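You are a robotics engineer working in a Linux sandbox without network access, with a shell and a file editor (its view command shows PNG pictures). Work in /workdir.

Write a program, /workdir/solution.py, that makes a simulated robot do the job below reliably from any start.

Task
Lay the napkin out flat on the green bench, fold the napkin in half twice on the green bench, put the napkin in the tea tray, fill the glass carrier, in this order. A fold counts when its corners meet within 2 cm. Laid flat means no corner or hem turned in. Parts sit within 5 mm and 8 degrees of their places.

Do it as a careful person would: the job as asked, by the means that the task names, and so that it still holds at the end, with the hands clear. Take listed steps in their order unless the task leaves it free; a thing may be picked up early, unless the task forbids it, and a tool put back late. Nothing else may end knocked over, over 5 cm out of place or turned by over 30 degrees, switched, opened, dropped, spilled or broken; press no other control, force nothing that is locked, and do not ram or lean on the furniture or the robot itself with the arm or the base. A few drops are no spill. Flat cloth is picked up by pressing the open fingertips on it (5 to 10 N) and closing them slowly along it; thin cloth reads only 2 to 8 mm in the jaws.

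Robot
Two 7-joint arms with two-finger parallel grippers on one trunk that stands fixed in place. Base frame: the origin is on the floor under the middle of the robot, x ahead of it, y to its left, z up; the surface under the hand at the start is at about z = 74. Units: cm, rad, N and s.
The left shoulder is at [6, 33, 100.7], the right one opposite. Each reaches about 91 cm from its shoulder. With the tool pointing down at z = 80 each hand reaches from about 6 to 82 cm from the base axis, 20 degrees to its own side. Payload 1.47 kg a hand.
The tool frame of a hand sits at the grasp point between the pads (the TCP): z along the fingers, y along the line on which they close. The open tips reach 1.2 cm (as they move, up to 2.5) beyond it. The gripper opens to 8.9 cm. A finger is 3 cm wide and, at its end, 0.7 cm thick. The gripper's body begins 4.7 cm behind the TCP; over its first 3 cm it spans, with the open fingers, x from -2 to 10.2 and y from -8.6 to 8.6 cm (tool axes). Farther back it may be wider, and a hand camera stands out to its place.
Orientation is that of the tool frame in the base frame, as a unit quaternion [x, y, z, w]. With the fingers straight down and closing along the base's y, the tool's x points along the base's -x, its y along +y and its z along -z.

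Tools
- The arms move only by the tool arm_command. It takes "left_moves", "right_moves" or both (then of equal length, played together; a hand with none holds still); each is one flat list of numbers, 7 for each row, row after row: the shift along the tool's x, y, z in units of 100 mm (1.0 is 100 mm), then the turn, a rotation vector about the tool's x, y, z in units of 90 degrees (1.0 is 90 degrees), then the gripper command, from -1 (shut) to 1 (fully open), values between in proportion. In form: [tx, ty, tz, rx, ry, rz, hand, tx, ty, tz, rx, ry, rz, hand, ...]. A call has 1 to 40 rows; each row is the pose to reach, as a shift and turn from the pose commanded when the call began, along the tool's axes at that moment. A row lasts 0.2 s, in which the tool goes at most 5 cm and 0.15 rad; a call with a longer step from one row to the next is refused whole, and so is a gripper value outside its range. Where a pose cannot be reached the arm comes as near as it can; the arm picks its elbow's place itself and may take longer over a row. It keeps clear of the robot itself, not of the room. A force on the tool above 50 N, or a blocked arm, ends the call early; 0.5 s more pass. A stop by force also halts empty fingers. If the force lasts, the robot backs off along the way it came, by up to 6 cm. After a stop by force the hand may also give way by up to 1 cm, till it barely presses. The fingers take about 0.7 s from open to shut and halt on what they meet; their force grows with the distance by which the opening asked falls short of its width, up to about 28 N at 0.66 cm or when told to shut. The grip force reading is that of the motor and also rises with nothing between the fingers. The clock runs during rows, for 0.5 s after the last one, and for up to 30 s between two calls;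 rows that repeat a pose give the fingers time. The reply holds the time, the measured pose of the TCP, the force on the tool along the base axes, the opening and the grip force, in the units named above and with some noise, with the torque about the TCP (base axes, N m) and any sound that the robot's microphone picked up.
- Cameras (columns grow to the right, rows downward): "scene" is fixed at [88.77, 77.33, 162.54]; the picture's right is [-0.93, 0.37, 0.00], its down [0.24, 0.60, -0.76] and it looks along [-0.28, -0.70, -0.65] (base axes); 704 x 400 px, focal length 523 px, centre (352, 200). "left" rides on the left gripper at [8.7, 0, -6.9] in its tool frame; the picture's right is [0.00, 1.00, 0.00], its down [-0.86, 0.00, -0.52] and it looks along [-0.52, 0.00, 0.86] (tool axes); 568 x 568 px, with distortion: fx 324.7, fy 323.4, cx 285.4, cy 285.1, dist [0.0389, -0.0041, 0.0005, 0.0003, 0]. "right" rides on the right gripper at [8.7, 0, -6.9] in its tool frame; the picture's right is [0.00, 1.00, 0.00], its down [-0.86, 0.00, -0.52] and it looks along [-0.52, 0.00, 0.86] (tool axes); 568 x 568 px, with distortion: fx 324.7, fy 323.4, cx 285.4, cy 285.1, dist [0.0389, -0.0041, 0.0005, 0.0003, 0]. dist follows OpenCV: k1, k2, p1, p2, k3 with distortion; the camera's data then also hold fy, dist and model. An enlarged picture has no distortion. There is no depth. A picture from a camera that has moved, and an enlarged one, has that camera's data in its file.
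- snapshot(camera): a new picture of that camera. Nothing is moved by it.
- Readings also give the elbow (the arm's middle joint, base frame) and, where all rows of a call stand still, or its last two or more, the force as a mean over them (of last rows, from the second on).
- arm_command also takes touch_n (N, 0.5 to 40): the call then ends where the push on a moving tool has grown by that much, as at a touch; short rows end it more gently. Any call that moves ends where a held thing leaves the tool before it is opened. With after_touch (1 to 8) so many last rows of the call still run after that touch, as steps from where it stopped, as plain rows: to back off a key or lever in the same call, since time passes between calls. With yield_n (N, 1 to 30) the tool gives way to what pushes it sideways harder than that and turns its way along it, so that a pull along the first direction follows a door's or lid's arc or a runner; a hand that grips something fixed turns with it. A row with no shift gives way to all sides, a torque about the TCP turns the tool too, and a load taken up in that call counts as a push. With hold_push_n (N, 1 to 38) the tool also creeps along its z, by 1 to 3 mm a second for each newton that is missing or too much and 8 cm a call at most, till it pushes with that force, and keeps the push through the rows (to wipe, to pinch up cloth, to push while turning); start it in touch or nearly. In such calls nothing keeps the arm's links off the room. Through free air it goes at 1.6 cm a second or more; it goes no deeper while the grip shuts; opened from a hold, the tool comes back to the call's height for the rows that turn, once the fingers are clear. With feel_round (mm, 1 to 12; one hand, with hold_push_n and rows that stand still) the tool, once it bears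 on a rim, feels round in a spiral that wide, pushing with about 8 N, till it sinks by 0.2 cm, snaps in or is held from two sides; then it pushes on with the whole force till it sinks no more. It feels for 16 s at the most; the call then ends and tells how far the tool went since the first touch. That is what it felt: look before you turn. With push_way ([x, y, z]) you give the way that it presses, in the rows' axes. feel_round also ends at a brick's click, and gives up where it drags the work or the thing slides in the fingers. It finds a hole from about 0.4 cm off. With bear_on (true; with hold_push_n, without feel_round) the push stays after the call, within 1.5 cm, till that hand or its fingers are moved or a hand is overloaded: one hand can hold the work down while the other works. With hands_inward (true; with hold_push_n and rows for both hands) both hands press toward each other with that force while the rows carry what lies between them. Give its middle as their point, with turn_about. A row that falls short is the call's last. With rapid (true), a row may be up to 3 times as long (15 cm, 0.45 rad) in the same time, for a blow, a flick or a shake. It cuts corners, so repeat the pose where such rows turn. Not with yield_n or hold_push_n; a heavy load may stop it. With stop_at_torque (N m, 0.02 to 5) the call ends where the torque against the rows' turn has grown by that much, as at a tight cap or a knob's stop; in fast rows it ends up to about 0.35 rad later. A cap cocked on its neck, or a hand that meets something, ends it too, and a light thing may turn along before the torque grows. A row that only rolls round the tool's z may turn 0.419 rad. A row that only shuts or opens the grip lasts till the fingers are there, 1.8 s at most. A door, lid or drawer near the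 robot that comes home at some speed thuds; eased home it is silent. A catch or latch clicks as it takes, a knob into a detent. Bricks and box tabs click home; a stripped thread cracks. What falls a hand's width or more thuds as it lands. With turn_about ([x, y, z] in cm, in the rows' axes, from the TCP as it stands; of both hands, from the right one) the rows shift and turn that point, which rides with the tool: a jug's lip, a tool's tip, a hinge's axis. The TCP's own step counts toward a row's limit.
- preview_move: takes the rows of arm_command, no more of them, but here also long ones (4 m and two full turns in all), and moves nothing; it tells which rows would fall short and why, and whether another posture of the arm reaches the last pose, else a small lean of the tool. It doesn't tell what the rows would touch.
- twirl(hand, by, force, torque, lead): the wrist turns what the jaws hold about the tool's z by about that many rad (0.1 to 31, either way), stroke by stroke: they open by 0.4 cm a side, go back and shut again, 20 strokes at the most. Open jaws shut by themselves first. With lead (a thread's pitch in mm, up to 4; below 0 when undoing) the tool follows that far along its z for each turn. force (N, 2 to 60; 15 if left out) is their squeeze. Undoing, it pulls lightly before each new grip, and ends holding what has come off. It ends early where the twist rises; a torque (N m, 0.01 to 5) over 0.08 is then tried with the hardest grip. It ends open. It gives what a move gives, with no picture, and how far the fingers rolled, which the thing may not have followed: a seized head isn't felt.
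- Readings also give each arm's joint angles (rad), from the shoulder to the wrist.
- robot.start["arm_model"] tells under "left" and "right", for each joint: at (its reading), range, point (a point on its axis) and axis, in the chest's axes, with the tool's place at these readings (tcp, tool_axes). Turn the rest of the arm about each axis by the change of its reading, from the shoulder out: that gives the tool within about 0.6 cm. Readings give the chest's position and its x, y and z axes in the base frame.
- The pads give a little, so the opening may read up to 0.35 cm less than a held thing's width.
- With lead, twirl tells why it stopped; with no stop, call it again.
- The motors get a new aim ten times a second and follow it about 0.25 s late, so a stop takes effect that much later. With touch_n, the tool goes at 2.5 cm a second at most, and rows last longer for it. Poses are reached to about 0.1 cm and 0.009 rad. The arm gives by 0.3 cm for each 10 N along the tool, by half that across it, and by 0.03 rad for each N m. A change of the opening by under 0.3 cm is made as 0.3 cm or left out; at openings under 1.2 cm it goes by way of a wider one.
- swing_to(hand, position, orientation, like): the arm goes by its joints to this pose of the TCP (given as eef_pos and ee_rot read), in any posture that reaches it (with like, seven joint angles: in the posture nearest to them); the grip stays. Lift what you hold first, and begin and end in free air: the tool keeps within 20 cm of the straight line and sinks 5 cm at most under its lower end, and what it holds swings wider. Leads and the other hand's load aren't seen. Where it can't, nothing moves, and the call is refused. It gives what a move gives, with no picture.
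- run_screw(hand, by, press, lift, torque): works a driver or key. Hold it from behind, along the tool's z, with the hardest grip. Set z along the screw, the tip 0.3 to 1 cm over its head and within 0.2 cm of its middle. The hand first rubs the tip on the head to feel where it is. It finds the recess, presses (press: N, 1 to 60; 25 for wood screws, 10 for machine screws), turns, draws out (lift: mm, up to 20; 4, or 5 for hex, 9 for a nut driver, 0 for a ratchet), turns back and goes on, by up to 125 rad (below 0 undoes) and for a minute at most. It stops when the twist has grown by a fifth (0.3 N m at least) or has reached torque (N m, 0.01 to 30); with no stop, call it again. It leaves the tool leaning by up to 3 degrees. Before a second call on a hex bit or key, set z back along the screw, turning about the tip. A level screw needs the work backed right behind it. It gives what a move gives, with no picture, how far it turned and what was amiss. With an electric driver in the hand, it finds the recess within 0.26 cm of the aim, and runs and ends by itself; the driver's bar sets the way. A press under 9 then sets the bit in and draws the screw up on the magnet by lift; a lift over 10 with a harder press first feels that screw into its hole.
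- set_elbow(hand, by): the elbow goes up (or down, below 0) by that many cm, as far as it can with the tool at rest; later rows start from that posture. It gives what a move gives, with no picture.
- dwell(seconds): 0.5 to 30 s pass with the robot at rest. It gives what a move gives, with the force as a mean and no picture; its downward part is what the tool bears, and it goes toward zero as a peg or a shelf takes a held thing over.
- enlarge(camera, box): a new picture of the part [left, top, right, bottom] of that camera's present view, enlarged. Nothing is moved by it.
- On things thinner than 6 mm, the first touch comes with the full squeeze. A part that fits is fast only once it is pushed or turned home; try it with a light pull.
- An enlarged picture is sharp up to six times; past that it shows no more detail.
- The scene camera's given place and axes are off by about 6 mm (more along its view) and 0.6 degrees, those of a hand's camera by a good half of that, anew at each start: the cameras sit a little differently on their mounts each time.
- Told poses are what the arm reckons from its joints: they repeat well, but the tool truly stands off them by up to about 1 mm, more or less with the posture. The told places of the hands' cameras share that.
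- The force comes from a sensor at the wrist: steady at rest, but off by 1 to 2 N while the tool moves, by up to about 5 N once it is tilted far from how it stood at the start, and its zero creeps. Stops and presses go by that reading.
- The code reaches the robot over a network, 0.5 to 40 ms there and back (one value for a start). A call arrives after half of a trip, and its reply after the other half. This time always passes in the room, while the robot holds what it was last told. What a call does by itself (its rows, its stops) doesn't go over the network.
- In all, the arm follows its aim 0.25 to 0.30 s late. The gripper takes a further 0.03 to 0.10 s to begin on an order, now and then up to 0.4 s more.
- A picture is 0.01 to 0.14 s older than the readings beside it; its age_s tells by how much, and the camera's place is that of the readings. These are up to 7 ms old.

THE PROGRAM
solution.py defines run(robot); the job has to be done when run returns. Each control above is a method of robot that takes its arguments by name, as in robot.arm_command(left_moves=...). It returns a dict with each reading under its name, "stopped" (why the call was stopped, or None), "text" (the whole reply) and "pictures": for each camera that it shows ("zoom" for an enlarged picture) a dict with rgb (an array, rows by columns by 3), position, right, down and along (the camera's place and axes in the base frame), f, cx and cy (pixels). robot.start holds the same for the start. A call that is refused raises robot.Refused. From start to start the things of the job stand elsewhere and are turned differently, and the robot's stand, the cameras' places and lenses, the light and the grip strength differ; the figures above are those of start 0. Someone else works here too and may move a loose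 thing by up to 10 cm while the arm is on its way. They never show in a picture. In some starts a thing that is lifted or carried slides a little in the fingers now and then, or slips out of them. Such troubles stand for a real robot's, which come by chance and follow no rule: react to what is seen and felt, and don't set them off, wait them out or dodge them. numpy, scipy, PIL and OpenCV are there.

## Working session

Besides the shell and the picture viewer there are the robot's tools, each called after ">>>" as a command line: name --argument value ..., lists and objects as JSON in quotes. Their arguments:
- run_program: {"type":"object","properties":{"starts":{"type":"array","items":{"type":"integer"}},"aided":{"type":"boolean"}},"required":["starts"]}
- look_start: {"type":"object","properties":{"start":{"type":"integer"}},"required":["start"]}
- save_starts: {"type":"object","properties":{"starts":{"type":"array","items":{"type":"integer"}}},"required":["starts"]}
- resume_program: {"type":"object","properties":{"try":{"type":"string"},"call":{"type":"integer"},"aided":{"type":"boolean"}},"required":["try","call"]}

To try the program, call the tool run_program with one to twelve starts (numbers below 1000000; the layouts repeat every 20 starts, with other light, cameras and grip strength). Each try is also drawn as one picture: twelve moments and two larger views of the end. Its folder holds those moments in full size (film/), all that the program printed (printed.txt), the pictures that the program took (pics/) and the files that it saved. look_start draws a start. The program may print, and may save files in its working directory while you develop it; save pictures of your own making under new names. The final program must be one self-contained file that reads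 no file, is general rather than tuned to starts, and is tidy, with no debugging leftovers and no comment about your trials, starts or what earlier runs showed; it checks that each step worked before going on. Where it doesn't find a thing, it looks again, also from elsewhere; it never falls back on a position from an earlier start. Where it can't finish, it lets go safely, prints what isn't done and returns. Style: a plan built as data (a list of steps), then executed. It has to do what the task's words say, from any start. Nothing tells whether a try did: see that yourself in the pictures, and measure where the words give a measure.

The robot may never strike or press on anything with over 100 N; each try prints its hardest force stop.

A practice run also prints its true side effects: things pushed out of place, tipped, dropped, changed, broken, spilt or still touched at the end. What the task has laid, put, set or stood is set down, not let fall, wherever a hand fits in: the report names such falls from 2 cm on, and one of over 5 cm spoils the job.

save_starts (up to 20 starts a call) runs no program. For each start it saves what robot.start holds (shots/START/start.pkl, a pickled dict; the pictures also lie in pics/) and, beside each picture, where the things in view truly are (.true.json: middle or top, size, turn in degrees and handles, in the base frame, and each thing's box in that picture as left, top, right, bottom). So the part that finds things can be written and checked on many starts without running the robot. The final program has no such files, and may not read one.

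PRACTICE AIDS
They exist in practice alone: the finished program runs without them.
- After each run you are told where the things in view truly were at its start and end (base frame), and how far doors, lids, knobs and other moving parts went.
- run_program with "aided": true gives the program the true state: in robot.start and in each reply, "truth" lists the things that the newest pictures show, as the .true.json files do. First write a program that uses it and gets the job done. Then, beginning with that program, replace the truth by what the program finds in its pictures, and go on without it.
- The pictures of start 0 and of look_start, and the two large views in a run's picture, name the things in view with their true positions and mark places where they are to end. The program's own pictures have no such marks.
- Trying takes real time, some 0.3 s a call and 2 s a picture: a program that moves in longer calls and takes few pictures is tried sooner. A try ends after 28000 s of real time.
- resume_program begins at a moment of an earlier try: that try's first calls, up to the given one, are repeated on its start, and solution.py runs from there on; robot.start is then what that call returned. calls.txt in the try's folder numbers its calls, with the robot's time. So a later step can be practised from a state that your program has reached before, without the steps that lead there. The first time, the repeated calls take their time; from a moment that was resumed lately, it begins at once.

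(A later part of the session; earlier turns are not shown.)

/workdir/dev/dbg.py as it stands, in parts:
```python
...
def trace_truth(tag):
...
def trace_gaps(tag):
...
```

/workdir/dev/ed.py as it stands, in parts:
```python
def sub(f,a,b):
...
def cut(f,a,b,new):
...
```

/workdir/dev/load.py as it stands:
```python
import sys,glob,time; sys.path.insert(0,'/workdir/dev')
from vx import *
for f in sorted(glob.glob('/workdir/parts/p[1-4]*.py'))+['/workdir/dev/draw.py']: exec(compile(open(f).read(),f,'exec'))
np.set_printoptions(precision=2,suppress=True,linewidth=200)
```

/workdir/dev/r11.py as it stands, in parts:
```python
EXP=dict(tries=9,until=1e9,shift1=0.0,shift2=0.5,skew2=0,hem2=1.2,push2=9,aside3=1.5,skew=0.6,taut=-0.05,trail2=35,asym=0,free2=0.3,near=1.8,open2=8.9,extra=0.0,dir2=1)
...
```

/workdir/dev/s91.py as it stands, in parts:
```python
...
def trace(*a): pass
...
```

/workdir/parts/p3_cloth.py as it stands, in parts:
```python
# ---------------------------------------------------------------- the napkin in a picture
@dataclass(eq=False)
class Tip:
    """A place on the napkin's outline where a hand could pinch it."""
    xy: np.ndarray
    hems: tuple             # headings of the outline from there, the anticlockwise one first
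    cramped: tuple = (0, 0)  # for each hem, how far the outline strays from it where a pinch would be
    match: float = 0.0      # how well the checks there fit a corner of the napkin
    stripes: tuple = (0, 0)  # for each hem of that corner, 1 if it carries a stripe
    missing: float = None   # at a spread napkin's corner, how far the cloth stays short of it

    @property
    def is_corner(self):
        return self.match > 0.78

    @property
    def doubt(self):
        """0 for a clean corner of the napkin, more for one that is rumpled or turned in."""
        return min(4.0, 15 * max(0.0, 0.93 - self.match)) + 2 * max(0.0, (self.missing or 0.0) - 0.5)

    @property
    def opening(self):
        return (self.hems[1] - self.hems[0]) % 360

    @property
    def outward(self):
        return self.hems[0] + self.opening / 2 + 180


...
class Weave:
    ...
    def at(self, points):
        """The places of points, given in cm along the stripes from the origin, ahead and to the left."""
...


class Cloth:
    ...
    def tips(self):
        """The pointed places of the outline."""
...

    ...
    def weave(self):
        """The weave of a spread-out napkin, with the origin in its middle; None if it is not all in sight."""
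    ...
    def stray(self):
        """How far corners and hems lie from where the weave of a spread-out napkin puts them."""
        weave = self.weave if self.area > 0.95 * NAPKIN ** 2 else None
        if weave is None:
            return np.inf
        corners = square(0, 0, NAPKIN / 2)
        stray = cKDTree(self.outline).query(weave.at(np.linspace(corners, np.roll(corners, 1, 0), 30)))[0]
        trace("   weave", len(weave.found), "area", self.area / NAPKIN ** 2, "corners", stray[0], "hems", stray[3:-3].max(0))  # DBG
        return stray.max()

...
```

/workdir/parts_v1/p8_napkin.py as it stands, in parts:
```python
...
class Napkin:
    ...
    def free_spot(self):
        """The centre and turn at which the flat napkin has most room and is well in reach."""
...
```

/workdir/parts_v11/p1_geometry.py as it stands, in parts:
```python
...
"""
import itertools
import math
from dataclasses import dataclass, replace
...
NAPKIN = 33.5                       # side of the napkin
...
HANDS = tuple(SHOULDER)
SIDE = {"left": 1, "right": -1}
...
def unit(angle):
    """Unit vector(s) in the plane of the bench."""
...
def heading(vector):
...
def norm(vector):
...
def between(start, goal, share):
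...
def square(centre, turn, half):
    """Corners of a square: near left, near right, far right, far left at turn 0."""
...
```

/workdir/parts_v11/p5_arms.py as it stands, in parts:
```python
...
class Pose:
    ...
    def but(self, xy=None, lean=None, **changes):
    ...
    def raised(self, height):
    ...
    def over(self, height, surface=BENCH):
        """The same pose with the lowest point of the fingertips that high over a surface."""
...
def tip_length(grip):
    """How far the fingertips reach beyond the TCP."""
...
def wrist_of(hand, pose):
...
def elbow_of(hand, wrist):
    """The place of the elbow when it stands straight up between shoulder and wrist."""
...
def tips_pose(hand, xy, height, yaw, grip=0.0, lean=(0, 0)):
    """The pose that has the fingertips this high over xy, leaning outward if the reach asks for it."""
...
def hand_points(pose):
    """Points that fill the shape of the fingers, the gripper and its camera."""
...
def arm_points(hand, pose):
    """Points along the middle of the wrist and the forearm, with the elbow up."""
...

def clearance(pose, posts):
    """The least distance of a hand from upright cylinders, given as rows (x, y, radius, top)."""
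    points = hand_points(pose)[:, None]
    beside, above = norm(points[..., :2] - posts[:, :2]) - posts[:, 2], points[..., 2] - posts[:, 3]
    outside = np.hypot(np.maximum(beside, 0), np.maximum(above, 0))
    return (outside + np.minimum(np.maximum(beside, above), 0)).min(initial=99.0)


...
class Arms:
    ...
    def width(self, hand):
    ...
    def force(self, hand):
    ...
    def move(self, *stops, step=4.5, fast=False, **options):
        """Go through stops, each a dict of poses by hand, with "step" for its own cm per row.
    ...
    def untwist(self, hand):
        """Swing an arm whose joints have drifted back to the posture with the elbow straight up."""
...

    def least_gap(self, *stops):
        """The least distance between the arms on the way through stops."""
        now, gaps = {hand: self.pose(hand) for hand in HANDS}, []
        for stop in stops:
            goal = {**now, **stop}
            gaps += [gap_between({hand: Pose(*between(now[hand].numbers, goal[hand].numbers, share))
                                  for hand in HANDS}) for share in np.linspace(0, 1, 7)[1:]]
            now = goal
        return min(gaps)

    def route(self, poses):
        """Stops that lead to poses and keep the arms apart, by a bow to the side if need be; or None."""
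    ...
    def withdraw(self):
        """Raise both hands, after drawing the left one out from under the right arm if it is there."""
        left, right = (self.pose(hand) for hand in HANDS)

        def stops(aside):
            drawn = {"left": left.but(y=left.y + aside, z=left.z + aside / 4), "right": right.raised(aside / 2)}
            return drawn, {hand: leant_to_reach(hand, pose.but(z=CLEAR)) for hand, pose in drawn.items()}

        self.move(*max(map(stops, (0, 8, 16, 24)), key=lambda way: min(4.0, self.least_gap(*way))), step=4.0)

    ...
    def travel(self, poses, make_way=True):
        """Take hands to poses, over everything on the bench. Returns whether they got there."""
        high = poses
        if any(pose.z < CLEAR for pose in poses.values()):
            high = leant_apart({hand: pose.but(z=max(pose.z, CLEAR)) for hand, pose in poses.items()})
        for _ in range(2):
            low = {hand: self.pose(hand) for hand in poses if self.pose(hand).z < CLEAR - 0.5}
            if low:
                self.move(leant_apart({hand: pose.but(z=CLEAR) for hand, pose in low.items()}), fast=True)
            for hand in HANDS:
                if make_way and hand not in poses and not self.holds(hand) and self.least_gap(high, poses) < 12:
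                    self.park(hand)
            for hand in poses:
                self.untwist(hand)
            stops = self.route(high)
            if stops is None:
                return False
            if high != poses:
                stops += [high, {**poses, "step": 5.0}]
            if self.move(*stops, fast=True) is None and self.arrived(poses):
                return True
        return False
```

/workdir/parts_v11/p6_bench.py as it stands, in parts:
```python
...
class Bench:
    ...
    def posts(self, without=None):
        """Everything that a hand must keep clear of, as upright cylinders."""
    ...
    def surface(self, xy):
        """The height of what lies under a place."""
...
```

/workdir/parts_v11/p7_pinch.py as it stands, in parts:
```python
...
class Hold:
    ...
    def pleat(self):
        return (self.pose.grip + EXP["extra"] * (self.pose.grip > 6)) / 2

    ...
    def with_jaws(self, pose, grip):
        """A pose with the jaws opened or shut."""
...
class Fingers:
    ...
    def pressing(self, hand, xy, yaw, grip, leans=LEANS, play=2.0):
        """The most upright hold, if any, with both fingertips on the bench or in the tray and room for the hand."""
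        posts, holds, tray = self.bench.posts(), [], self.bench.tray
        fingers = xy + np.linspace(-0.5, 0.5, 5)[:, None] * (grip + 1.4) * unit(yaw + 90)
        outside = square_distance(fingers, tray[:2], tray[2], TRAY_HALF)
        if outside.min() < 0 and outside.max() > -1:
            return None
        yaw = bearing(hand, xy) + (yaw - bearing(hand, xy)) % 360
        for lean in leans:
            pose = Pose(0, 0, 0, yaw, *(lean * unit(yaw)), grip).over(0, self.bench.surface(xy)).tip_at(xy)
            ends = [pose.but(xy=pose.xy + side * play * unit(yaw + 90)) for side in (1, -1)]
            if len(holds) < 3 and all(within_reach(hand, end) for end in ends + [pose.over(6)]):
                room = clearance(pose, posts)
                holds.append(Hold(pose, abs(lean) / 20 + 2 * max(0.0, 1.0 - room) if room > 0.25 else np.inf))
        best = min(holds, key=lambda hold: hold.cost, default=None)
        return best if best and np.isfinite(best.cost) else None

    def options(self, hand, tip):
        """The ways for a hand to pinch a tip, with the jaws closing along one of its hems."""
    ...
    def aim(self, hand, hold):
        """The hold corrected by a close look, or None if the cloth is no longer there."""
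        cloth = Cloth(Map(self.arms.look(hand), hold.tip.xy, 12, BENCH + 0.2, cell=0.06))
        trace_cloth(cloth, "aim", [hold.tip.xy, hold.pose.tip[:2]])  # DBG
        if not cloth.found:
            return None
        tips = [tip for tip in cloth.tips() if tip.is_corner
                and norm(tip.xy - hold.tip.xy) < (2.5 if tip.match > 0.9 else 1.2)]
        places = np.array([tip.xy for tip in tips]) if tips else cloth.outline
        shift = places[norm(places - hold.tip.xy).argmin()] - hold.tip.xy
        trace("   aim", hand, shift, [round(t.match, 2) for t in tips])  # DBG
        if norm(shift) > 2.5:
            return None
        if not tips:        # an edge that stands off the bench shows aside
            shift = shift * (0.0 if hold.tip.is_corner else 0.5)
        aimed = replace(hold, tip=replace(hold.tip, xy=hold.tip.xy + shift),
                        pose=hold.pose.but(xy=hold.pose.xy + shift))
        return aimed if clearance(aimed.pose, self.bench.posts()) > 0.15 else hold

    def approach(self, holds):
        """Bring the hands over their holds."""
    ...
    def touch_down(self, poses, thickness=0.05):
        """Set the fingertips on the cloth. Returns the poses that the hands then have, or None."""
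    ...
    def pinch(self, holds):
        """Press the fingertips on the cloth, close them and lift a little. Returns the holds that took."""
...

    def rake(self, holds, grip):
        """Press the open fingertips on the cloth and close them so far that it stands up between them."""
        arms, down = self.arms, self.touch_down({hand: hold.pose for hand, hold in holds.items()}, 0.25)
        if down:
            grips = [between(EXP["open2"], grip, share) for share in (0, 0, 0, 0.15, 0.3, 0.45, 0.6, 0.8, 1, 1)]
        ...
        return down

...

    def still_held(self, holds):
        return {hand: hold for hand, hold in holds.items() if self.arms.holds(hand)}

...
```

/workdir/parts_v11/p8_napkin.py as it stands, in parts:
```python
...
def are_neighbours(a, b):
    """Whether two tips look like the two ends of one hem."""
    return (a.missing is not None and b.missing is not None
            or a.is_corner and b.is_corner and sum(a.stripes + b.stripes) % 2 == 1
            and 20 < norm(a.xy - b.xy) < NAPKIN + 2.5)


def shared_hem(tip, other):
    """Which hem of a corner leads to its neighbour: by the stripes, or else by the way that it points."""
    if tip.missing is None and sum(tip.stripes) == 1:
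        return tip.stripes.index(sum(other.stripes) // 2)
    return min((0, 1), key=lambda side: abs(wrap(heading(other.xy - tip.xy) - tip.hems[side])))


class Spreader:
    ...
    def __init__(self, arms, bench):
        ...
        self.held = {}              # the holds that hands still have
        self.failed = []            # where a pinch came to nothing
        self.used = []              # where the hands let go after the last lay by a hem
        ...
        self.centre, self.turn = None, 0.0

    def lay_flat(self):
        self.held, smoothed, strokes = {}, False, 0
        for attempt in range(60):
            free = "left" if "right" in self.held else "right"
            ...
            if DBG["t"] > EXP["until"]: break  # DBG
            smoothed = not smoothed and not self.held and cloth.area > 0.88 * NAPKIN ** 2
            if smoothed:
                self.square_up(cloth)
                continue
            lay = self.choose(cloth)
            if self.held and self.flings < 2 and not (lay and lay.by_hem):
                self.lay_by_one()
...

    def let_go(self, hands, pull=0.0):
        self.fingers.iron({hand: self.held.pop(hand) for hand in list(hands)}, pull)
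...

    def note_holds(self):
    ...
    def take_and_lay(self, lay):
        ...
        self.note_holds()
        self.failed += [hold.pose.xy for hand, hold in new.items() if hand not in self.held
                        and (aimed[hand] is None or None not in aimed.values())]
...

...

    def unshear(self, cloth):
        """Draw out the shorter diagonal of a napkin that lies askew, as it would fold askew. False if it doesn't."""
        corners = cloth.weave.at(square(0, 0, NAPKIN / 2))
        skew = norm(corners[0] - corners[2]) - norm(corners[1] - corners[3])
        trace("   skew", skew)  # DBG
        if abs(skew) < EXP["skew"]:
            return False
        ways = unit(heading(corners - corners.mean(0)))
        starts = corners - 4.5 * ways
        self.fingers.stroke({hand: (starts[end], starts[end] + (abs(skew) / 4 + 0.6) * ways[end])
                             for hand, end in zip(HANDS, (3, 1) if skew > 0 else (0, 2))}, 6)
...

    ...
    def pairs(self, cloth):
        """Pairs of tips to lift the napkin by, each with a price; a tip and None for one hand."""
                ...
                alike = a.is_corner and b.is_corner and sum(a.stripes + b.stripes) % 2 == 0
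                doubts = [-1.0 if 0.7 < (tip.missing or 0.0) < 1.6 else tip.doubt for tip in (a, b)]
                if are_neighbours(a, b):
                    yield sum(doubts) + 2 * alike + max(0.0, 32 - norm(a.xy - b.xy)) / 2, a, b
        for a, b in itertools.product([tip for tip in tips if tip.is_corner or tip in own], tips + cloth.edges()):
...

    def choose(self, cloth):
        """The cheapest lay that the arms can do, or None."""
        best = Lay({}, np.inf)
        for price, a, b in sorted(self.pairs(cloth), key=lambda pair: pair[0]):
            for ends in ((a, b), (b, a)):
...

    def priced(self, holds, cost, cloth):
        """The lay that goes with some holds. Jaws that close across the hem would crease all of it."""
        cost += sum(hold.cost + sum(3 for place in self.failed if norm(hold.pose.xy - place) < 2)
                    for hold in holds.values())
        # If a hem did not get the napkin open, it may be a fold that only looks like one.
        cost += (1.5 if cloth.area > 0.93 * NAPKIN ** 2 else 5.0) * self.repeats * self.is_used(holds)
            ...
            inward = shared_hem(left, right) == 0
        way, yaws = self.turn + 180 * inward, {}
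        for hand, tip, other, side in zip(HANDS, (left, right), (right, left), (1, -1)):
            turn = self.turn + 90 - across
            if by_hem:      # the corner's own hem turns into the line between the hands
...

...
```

```bash
cd /workdir && cp -r parts parts_v12 && cat > /tmp/e1.py <<'EOF'
exec(open('/workdir/dev/ed.py').read())
# ---- p3
f='parts/p3_cloth.py'
sub(f,'''    missing: float = None   # at a spread napkin's corner, how far the cloth stays short of it
''','''    missing: float = None   # at a spread napkin's corner, how far the cloth stays short of it
    shared: int = None      # at a folded napkin's corner, the hem that leads to the other corner to be taken
''')
sub(f,'''        stray = cKDTree(self.outline).query(weave.at(np.linspace(corners, np.roll(corners, 1, 0), 30)))[0]
''','''        places = weave.at(np.linspace(corners, np.roll(corners, 1, 0), 30))
        stray = cKDTree(self.outline).query(places)[0]
        for tip in self.tips():     # a corner that shows all its checks is not turned in
            stray -= 0.6 * (tip.match > 0.9) * (norm(places - tip.xy) < 3)
''')
# ---- p5
f='parts/p5_arms.py'
cut(f,'def clearance(pose, posts):','# ------','''def distance_from(posts, points):
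    """The least distance of points from upright cylinders, given as rows (x, y, radius, top)."""
    points = points[:, None]
    beside, above = norm(points[..., :2] - posts[:, :2]) - posts[:, 2], points[..., 2] - posts[:, 3]
    outside = np.hypot(np.maximum(beside, 0), np.maximum(above, 0))
    return (outside + np.minimum(np.maximum(beside, above), 0)).min(initial=99.0)


def clearance(pose, posts):
    return distance_from(posts, hand_points(pose))


''')
sub(f,'''    def least_gap(self, *stops):''','''    def raise_elbows(self):
        """Bring up an elbow that has swung aside, toward the other arm."""
        for hand in HANDS:
            upright = elbow_of(hand, wrist_of(hand, self.pose(hand)))
            if SIDE[hand] * (upright - self.reading[hand + "_elbow"])[1] > 6:
                trace("   elbow", hand, upright, self.reading[hand + "_elbow"])  # DBG
                with contextlib.suppress(self.robot.Refused):
                    self.reading = self.robot.set_elbow(hand=hand, by=20)
                trace("   elbow now", self.reading[hand + "_elbow"], self.reading["time_s"])  # DBG

    def least_gap(self, *stops):''')
sub(f,'''        left, right = (self.pose(hand) for hand in HANDS)

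        def stops(aside):''','''        self.raise_elbows()
        left, right = (self.pose(hand) for hand in HANDS)

        def stops(aside):''')
sub(f,'''                self.untwist(hand)
            stops = self.route(high)''','''                self.untwist(hand)
            self.raise_elbows()
            stops = self.route(high)''')
sub('parts/p1_geometry.py','import itertools\n','import contextlib\nimport itertools\n')
# ---- p7
f='parts/p7_pinch.py'
sub(f,'''(self.pose.grip + EXP["extra"] * (self.pose.grip > 6)) / 2''','self.pose.grip / 2')
sub(f,'''                room = clearance(pose, posts)
''','''                room = min(clearance(pose, posts), distance_from(posts, arm_points(hand, pose)) - 4.5)
''')
cut(f,'    def rake(self, holds, grip):','    def still_held','''    def rake(self, holds, grips, push):
        """Press the fingertips on the cloth while the jaws go through some openings, in shares of the hold's."""
        down = {hand: self.arms.pose(hand) for hand in holds}

        def pose(hand, share):
            grip = share * holds[hand].pose.grip
            return holds[hand].with_jaws(down[hand], grip).raised(tip_length(grip) - tip_length(down[hand].grip))

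        self.arms.move(*({hand: pose(hand, share) for hand in holds} for share in grips), hold_push_n=push)

    def gather(self, holds):
        """Pinch several layers at once. The jaws shut off the bench, or they would squeeze the lowest one out."""
        arms = self.arms
        if self.touch_down({hand: hold.pose for hand, hold in holds.items()}, 0.25):
            near = 1.8 / max(hold.pose.grip for hold in holds.values())
            self.rake(holds, between(1, near, np.array([0, 0, 0, 0.15, 0.3, 0.45, 0.6, 0.8, 1, 1])), 9)
            trace_gaps("   gathered %s" % [(arms.width(h), arms.force(h)[2]) for h in holds])  # DBG
            arms.move({hand: arms.pose(hand).raised(0.5 + 0.03 * arms.force(hand)[2]) for hand in holds})
            arms.move({hand: arms.pose(hand).but(grip=0.0).over(0.4, self.bench.surface(hold.pose.tip[:2]))
                       for hand, hold in holds.items()})
            trace_gaps("   shut %s" % [arms.width(h) for h in holds])  # DBG
        return self.still_held(holds)

''')
sub(f,'def rake(self, holds, grips, push):','def rake(self, holds, shares, push):')
sub(f,'for share in grips), hold_push_n=push)','for share in shares), hold_push_n=push)')
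sub(f,'''        """The hold corrected by a close look, or None if the cloth is no longer there."""
''','''        """The hold corrected by a close look, or None if the cloth is no longer there."""
        if hold.tip.shared is not None:     # the outline may be that of a lower layer
            return hold
''')
# ---- p8
f='parts/p8_napkin.py'
sub(f,'''    return (a.missing is not None and b.missing is not None
''','''    return (None not in (a.missing, b.missing) or None not in (a.shared, b.shared)
''')
sub(f,'''    if tip.missing is None and sum(tip.stripes) == 1:
''','''    if tip.shared is not None:
        return tip.shared
    if tip.missing is None and sum(tip.stripes) == 1:
''')
sub(f,'''        self.held, smoothed, strokes = {}, False, 0
''','''        self.held, smoothed, strokes = self.fingers.still_held(self.held), False, 0
''')
sub(f,'''            smoothed = not smoothed and not self.held and cloth.area > 0.88 * NAPKIN ** 2
''','''            # Pressing on a corner that is turned in would crease it for good.
            smoothed = (not smoothed and not self.held and cloth.area > 0.88 * NAPKIN ** 2
                        and max(tip.missing for tip in cloth.corners()) < (0.9 if attempt < 10 else 1.4))
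''')
sub(f,'''            lay = self.choose(cloth)
''','''            lay = self.cheapest(self.pairs(cloth), cloth)
''')
sub(f,'''    def let_go(self, hands, pull=0.0):''','''    def unfold(self, cloth, upper, other, aside=None):
        """Lay a folded napkin down open by two corners, after taking the upper one aside if it covers the other."""
        self.centre, self.turn = self.bench.free_spot()
        if aside is not None:
            holds = [hold for hold in self.fingers.options("right", upper) if hold.way == upper.hems[0] + 180]
            hold = max(holds, key=lambda hold: hold.pose.yaw, default=None)
            if hold is None or not self.fingers.approach({"right": hold}):
                return
            self.held = self.fingers.pinch({"right": hold})
            if not self.held:
                return
            self.arms.move({"right": self.arms.pose("right").over(6)},
                           {"right": tips_pose("right", aside, 12, hold.pose.yaw - 90)}, step=3.5)
            trace_truth("   peeled")  # DBG
            self.note_holds()
            upper = self.held["right"].tip if self.held else None
        lay = upper and self.cheapest([(0.0, upper, other)], cloth)
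        if lay and all(lay.holds[hand] is hold for hand, hold in self.held.items()):
            self.take_and_lay(lay)
        self.held = {hand: replace(hold, tip=replace(hold.tip, shared=None)) for hand, hold in self.held.items()}

    def let_go(self, hands, pull=0.0):''')
sub(f,'''        self.failed += [hold.pose.xy for hand, hold in new.items() if hand not in self.held''','''        self.failed += [(hand, hold.tip.xy) for hand, hold in new.items() if hand not in self.held''')
sub(f,'''        self.failed = []            # where a pinch came to nothing''','''        self.failed = []            # the hands and tips of pinches that came to nothing''')
sub(f,'''        cost += sum(hold.cost + sum(3 for place in self.failed if norm(hold.pose.xy - place) < 2)
                    for hold in holds.values())
''','''        cost += sum(hold.cost for hold in holds.values())
        cost += sum(6 for hand, place in self.failed if hand in holds and norm(holds[hand].tip.xy - place) < 2)
''')
sub(f,'''        way, yaws = self.turn + 180 * inward, {}
''','''        way, yaws = self.turn + 180 * inward, {}
        cost += 2.5 * (inward and cloth.area > 0.8 * NAPKIN ** 2)       # the outward drag has the longer run-up
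''')
sub(f,'''                doubts = [-1.0 if 0.7 < (tip.missing or 0.0) < 1.6 else tip.doubt for tip in (a, b)]
                if are_neighbours(a, b):
                    yield sum(doubts) + 2 * alike''','''                if are_neighbours(a, b):
                    yield a.doubt + b.doubt + 2 * alike''')
sub(f,'''    def choose(self, cloth):
        """The cheapest lay that the arms can do, or None."""''','''    def cheapest(self, pairs, cloth):
        """The cheapest lay by one of these pairs that the arms can do, or None."""''')
sub(f,'sorted(self.pairs(cloth), key=','sorted(pairs, key=')
cut(f,'    def unshear(self, cloth):','        ways = unit(heading(corners - corners.mean(0)))','''    def unshear(self, cloth):
        """Draw out a diagonal of the napkin till it lies as it must to fold true. False if it does already."""
        corners = cloth.weave.at(square(0, 0, NAPKIN / 2))
        # The cloth has a bias: it gives along the diagonal between the corners whose hems differ.
        wanted = (1.8 if np.ptp(cloth.weave.margins) < 1 else -1.0) + EXP["dskew"]
        skew = norm(corners[0] - corners[2]) - norm(corners[1] - corners[3]) - wanted
        trace("   skew", skew + wanted, "wanted", wanted)  # DBG
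        if abs(skew) < 0.6:
            return False
''')
EOF
python3 /tmp/e1.py && sed -n 1,200p parts/pa_glasses.py
```

```text
# ---------------------------------------------------------------- filling the carrier
GRIP_HEIGHT = GLASS_RIM - 0.6       # height of the TCP when it holds a standing glass
SEAT = 0.4                          # a glass stands this much higher in the carrier
CARRY = GRIP_HEIGHT + 18.0          # at this height the glass is clear of the carrier's handle


class Loader:
    """Stands the glasses in the rings of the carrier."""

    def __init__(self, arms, bench):
        self.arms, self.bench = arms, bench
        self.taken = None           # the hand that has a glass, and its pose where it took it

    def grip_pose(self, hand, xy, lean, opening, posts, liked):
        """The cheapest pose round a glass at xy, with its price; it is inf if there is none."""
        best = (np.inf, None)
        for yaw in bearing(hand, xy) + np.arange(30, 331, 6):
            pose = Pose(*xy, GRIP_HEIGHT + abs(lean) / 18, yaw, *(lean * unit(yaw)), opening)
            if within_reach(hand, pose) and within_reach(hand, pose.but(z=pose.z + 6)):
                room = clearance(pose.but(z=pose.z + SEAT), posts)
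                price = 3 * max(0.0, 1.2 - room) + abs(yaw - liked) / 200 + norm(xy - SHOULDER[hand][:2]) / 50
                if room > 0.15 and price < best[0]:
                    best = (price, pose)
        return best

    def choose(self):
        """The hand, glass and ring for the next move, and the poses at the glass and at the ring."""
        bench, rings = self.bench, ring_places(self.bench.carrier)
        ring = max(set(range(4)) - bench.filled, key=lambda ring: rings[ring][0])
        for lean, hand in itertools.product((0, -6, 6, -12, 12, -18, 18, -24, 24), HANDS):
            price, place = self.grip_pose(hand, rings[ring], lean, 6.3, bench.posts(), 180)
            if place is not None:
                price, pick, glass = min(((*self.grip_pose(hand, glass, lean, 7.2, bench.posts(glass), place.yaw),
                                           glass) for glass in bench.glasses), key=lambda entry: entry[0])
                if pick is not None:
                    return hand, glass, ring, pick, place
        raise Failure("no glass and ring are both in reach")

    def load_glass(self):
        hand, glass, ring, pick, place = self.choose()
        trace("glass", hand, glass, ring, pick.numbers, place.numbers)  # DBG
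        self.take(hand, glass, pick)
        self.stand(hand, ring, place)

    def make_room(self):
        """Set the carrier or a glass farther off if it leaves the napkin no room to lie flat."""
        bench = self.bench
        for _ in range(4):
            centre, turn = bench.free_spot()
            rooms = [square_distance(places, centre, turn, NAPKIN / 2).min() - FLOOR_RADIUS
                     for places in (ring_places(bench.carrier), *bench.glasses)]
            trace("rooms", rooms)  # DBG
            if min(rooms) > 0.3:
                return
            if np.argmin(rooms) == 0:
                self.shift_carrier(centre)
            else:
                self.shift_glass(bench.glasses[np.argmin(rooms) - 1])

    def shift_carrier(self, centre):
        """Lift the carrier by its handle, set it down farther from a place and look where it stands."""
        arms, bench, carrier = self.arms, self.bench, self.bench.carrier
        glasses, rings = np.reshape(bench.glasses, (-1, 2)), ring_places(carrier)
        shift = max(8 * unit(np.arange(30, 121, 10)), key=lambda shift: 0.2 * shift[1]
                    + min(11.0, norm(rings[:, None] + shift - glasses).min(initial=11.0)))
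        pose = Pose(*carrier[:2], HANDLE_TOP - 0.3, 90 + wrap(carrier[2], 90), grip=6.0)
        if not arms.travel({"left": pose.raised(8)}) or self.lower("left", pose, 4) > 0.4:
            raise Moved("the hand did not get round the carrier's handle")
        pose = pose.but(grip=0.0)
        arms.move({"left": pose})
        trace("   handle", arms.width("left"), shift)  # DBG
        if arms.holds("left"):
            goal = pose.but(xy=pose.xy + shift)
            arms.move({"left": pose.raised(0.6)}, {"left": goal.raised(0.6)}, {"left": goal.raised(-0.1)},
                      step=0.5, touch_n=8)
        self.release("left")
        seen = find_carrier(bench.view("left", carrier[:2] + shift, 28, [150, 90]), carrier[:2] + shift, 20)
        trace("   carrier", seen)  # DBG
        if seen is None:
            raise Moved("the carrier is not where it was set down")
        bench.note_carrier(seen)

    def shift_glass(self, glass):
        """Stand a glass on the nearest free place beyond the others."""
        arms, bench = self.arms, self.bench
        posts = bench.posts(glass)
        places = [place for shift in itertools.product(range(-12, 13, 3), range(8, 40, 3))
                  if (place := glass + shift)[0] > max(32.0, bench.front + 6)
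                  and (norm(posts[:, :2] - place) - posts[:, 2]).min() > 8]
        price, pose = self.grip_pose("left", glass, 0, 7.2, posts, 90)
        if pose is None or not places:
            raise Failure("a glass stands in the napkin's way")
        goal = pose.but(xy=min(places, key=lambda place: norm(place - glass)), z=pose.z - 0.5, grip=0.0)
        self.take("left", glass, pose)
        if not arms.travel({"left": self.over("left", goal)}) or self.lower("left", goal, 3) > 2.8:
            raise Failure("a glass could not be set aside")
        self.check_grip("left")
        self.release("left")
        bench.glasses.append(goal.xy)

    def over(self, hand, pose):
        return leant_to_reach(hand, pose.but(z=CARRY))

    def lower(self, hand, pose, touch):
        """Go straight down to a pose till something is felt. Returns how far above it the hand stopped."""
        self.arms.move({hand: pose.but(z=pose.z + 6)}, {hand: pose}, step=1.0, touch_n=touch)
        return self.arms.pose(hand).z - pose.z

    def rise(self, hand):
        pose = self.arms.pose(hand)
        self.arms.move({hand: pose.but(z=max(pose.z, GRIP_HEIGHT + 6))}, {hand: self.over(hand, pose)}, step=2.5)

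    def take(self, hand, glass, pose):
        """Look at a glass with the hand turned as it will grip it, so that the camera's errors cancel; lift it."""
        arms, bench = self.arms, self.bench
        seen = find_glasses(bench.view(hand, glass, 30, [pose.yaw, 180]), glass, 8)
        trace("   seen", seen)  # DBG
        if not any(norm(place - glass) < 1.2 for place in seen):
            raise Moved("a glass is no longer where it stood")
        pose = pose.but(xy=min(seen, key=lambda place: norm(place - glass)))
        if not arms.travel({hand: self.over(hand, pose)}) or self.lower(hand, pose, 4) > 0.4:
            raise Failure("the hand did not get round the glass")
        arms.move({hand: pose.but(grip=0.0)})
        self.taken = hand, pose
        trace("   gripped", arms.width(hand), arms.pose(hand).z)  # DBG
        if not 4.7 < arms.width(hand) < 5.9:
            raise Failure("the glass was not gripped")
        bench.glasses = [other for other in bench.glasses if other is not glass]
        self.rise(hand)

    def check_grip(self, hand):
        trace("   carrying", self.arms.width(hand), self.arms.force(hand))  # DBG
        if self.arms.width(hand) < 4.5:
            raise Failure("a glass slipped from the fingers")

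    def stand(self, hand, ring, pose):
        """Lower the glass into a ring till it stands on the carrier's floor, and let it go."""
        arms, bench = self.arms, self.bench
        self.check_grip(hand)
        carrier = find_carrier(bench.view(hand, bench.carrier[:2], 35, [pose.yaw, 180]), bench.carrier[:2], 20)
        trace("   carrier", carrier)  # DBG
        if carrier is None or not bench.note_carrier(carrier):
            raise Moved("the carrier is no longer where it stood")
        pose = pose.but(xy=ring_places(bench.carrier)[ring], z=pose.z + SEAT - 0.6, grip=0.0)
        if not arms.travel({hand: self.over(hand, pose)}):
            raise Failure("the hand did not get over the carrier")
        short = self.lower(hand, pose, 3)
        trace("   lowered", short, arms.force(hand), arms.pose(hand).xy - pose.xy)  # DBG
        self.check_grip(hand)
        if short > 2.8:
            raise Failure("a glass did not go into its ring")
        self.release(hand)
        bench.filled.add(ring)

    def release(self, hand):
        self.arms.move({hand: self.arms.pose(hand).but(grip=6.3), "rows": 3})
        self.taken = None
        self.rise(hand)

    def give_up(self):
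        """Stand a glass that is still held back where it came from."""
        if self.taken:
            hand, pose = self.taken
            if self.arms.holds(hand) and self.arms.pose(hand).z > pose.z + 0.5:
                self.rise(hand)
                pose = pose.but(z=pose.z - 0.5, grip=0.0)
                self.arms.travel({hand: self.over(hand, pose)})
                self.lower(hand, pose, 3)
            self.release(hand)
```

```bash
cd /workdir && cat dev/lv.py dev/e1.py dev/mock.py dev/t11.py dev/short.py; ls runs | tail -30
```

```text
exec(open('/workdir/dev/load.py').read())
import pickle
def trace(*a): pass
def load_views(f,half=26,cell=0.1,front=0):
    d=pickle.load(open(f,'rb')); out=[]
    for pic,place,axes,centre,z in d['views']:
        pic=dict(pic,rgb=cv2.imdecode(pic['rgb'],1)); v=View(pic); v.place,v.axes=place,axes
        out.append(Cloth(Map(v,centre,half,z,cell),centre[0]-half+2))
    return d,out
exec(open('/workdir/dev/lv.py').read())
ims=[]
for f in sorted(glob.glob('/workdir/runs/'+sys.argv[1])):
    d,cs=load_views(f,16); C=d['own']; way=d['way']+90
    if norm(C[:,None]-C).max()>4.5: continue
    for c in cs:
        best=None
        for m in itertools.product((0.46,2.89),repeat=2):
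            w=c.top_layer(way,np.array(m),np.array([16.3,16.3]))
            if w is None: break
            p=w.at((0,0)); e=norm(C[:,:2]-p)
            if best is None or e.min()<best[0]: best=(e.min(),e.argmin(),m,w,p)
        if best is None: print(f[-35:],'none'); continue
        print(f[-35:],'err %.2f own %d'%best[:2],best[2],len(best[3].found),best[4]-C[best[1],:2],'gap %.2f'%norm(C[:,None]-C).max())
        g=np.r_[np.linspace((0,0),(-14,0),15),np.linspace((0,0),(0,-14),15)]
    if best: ims.append(draw_cloth(c,tips=[],truth=C,extra=best[3].at(g)))
while len(ims)%5: ims.append(0*ims[0])
cv2.imwrite('/workdir/viz/a.jpg',np.vstack([np.hstack(ims[i:i+5]) for i in range(0,len(ims),5)]))
exec(open('/workdir/solution.py').read())
import pickle,sys,json,glob,copy
sys.path.insert(0,'/workdir/dev'); from vx import loadpic
os.chdir('/workdir/viz')
QUIET=[False]
_tr=trace
def trace(*a):
    if not QUIET[0]: print(*a)
def save(im,tag): pass
def trace_move(arms,goal):
    for h,p in goal.items():
        if not within_reach(h,p): print('      (out of model reach)',h,p.numbers)
    g=gap_between({h:arms.pose(h) for h in HANDS})
    if g<0: print('      (gap)',g,[arms.pose(h).numbers for h in HANDS])
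class Mock:
    class Refused(Exception): pass
    def __init__(s,n=4):
        s.start=pickle.load(open(f'/workdir/shots/{n}/start.pkl','rb')); s.r={k:v for k,v in s.start.items() if k!='pictures'}; s.r['text']=''; s.r['stopped']=None; s.pic=None; s.t=0; s.thick=0.2
    def set(s,h,place,axes):
        s.r=copy.deepcopy(s.r); s.r[h+'_eef_pos']=list(place); s.r[h+'_ee_rot']=list(Rotation.from_matrix(axes).as_quat())
        lean=axes[:2,2]/np.sinc(np.arccos(np.clip(-axes[2,2],-1,1))/np.pi)*180/np.pi
        yaw=-heading((Pose(0,0,0,0,*lean).axes.T@axes)[:2,0]); sg=1 if h=='left' else -1
        s.r[h+'_joint angles']=[0,0,0,2,0,1,sg*np.radians(wrap(yaw-bearing(h,np.array(place[:2]))-180))]
    def arm_command(s,**kw):
        for h in HANDS:
            if h+'_moves' in kw:
                rows=np.reshape(kw[h+'_moves'],(-1,7)); row=rows[3 if 'touch_n' in kw and len(rows)>3 else -1]; ax=Rotation.from_quat(s.r[h+'_ee_rot']).as_matrix()
                d=np.diff(np.vstack([np.zeros(7),rows]),axis=0); lim=3 if kw.get('rapid') else 1
                if norm(d[:,:3]).max()>0.5*lim or norm(d[:,3:6]).max()*np.pi/2>0.15*lim: print('      (too long a row)',norm(d[:,:3]).max(),norm(d[:,3:6]).max()*np.pi/2)
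                s.set(h,np.array(s.r[h+'_eef_pos'])+10*ax@row[:3],ax@Rotation.from_rotvec(row[3:6]*np.pi/2).as_matrix())
                s.r[h+'_gripper_width']=max((row[6]+1)/2*OPEN,s.thick); n=len(rows)
        s.t+=0.2*n+0.5; s.r['time_s']=s.t
        return s.r
    def swing_to(s,hand,position,orientation,like): s.set(hand,position,Rotation.from_quat(orientation).as_matrix()); return s.r
    def dwell(s,seconds): return s.r
    def snapshot(s,camera): return {'pictures':{camera:s.pic}}
def setup(n):
    r=Mock(n); arms=Arms(r); b=Bench(arms); T=json.load(open(glob.glob(f'/workdir/shots/{n}/pics/*scene.true.json')[0]))['things']
    for t in T:
        if t['name']=='tea tray' and 'centre' in t: b.tray=np.array([*t['centre'][:2],wrap(t['yaw'],90)])
        if t['name']=='glass carrier': b.carrier=np.array([*t['centre'][:2],wrap(t['yaw'],90)])
        if t['name']=='chai glass': b.glasses.append(np.array(t['centre'][:2]))
        if t['name']=='napkin': b.napkin=np.array(t['centre'][:2]); b.front=b.napkin[0]-21.7
    if b.tray is None: b.tray=np.array([b.napkin[0],b.napkin[1]-32,0])
    return r,arms,b
exec(open('/workdir/dev/mock.py').read())
import time
trace_gaps=trace_fold=dump_views=lambda *a:None
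def trace(*a):
    if 'runway' in a[0] or 'no route' in a[0]: print('   ',*a)
class W:
    rows=(10,10); crossings=100
    def __init__(s,c,t): s.c,s.t=c,t
    def at(s,p): return s.c+np.array(p)@unit(s.t+np.array([0,90]))
class C:
    def __init__(s,mid,turn,size): s.m,s.t,s.s=mid,turn,np.array(size); s.weave=W(mid,turn)
    def frame(s,way): return s.m,s.t,s.s
    def middle_of_side(s,way): return s.m+s.s[0]/2*unit(way)
for n in map(int,sys.argv[1].split(',')) if len(sys.argv)>1 else range(20):
    r,arms,b=setup(n); F=Folder(arms,b); c,t=b.free_spot(); arms.aside['right']=b.tray[1]-4; print(n,c,t); t0=time.time()
    def look(cl): 
        arms.park('left'); b.view_pose('right',cl.m,36,270) and arms.travel({"right":b.view_pose("right",cl.m,36,270)}); b.see_both_ways=lambda *a:[cl,cl]
    om=arms.move; worst=[9,9]
    def move(*stops,**k):
        for s in stops:
            for h in HANDS:
                if h in s and s[h].z<90: worst[0]=min(worst[0],clearance(s[h],b.posts()))
        g=arms.least_gap(*[{h:s[h] for h in HANDS if h in s} for s in stops]); worst[1]=min(worst[1],g)
        if g<0.5: print('      gap %.1f'%g,sys._getframe(1).f_code.co_name,[[s[h].numbers[:6].round() for h in HANDS if h in s] for s in stops])
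        return om(*stops,**k)
    arms.move=move
    try:
        look(C(c,t,(33.5,33.5))); F.fold_once(); print('    worst',np.round(worst,1)); worst[:]=9,9
        look(C(b.napkin,F.way,(17,33.5))); F.fold_again(); print('    worst',np.round(worst,1),arms.pose('left').lean); worst[:]=9,9
        look(C(b.napkin,F.way,(17,17))); F.put_in_tray(); print('    worst',np.round(worst,1),arms.pose('right').lean,'%.0fs'%(time.time()-t0))
    except Failure as e: print('    FAIL',e)
import sys,re
run=sys.argv[1]
for s in sys.argv[2].split(','):
    out=[]
    for l in open(f'/workdir/runs/{run}_start{s}/log.txt'):
        t=l.split()[0]; w=l.split()
        if ' seen area' in l: out.append('['+(l.split(']] ')[-1].split()[0] if ']]' in l else '?')+']')
        elif ' holds ' in l: out.append('h%.0f/%s/%s'%(float(w[2]),w[3].split('.')[0],w[4][0]))
        elif 'lifted' in l: out.append(l.split('lifted ')[1].strip().replace(' ','').replace('0.','.')[1:-1])
        elif 'taut' in l: out.append('t%.0f'%float(w[2]))
        elif ' kite ' in l: out.append('K')
        elif w[1] in('fold1','fold2','tray') and 'pairs' in l: out.append(w[1].upper()+l.split('pairs')[1].strip())
        elif ' weave ' in l: out.append('W%.1f'%max(map(float,re.findall(r'\d+\.\d*',l.split('corners')[1]))))
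        elif '!!' in l and 'changed by as much' not in l: out.append('!!('+l.split('!!')[1].strip()[:70]+')')
        elif 'DONE lay' in l or 'FAIL' in l or 'refused' in l or 'no route' in l: out.append('<'+l.strip()[:70]+'>')
    print(s+':',' '.join(out))
049_start69
050_start69
051_start69
052_start69
053_start100
053_start81
053_start82
053_start84
053_start86
053_start87
053_start88
053_start91
053_start94
053_start95
053_start97
053_start99
054_start97
055_start95
056_start97
057_start95
058_start97
059_start95
060_start97
061_start95
062_start97
063_start97
064_start95
065_start97
066_start97
067_start97
```

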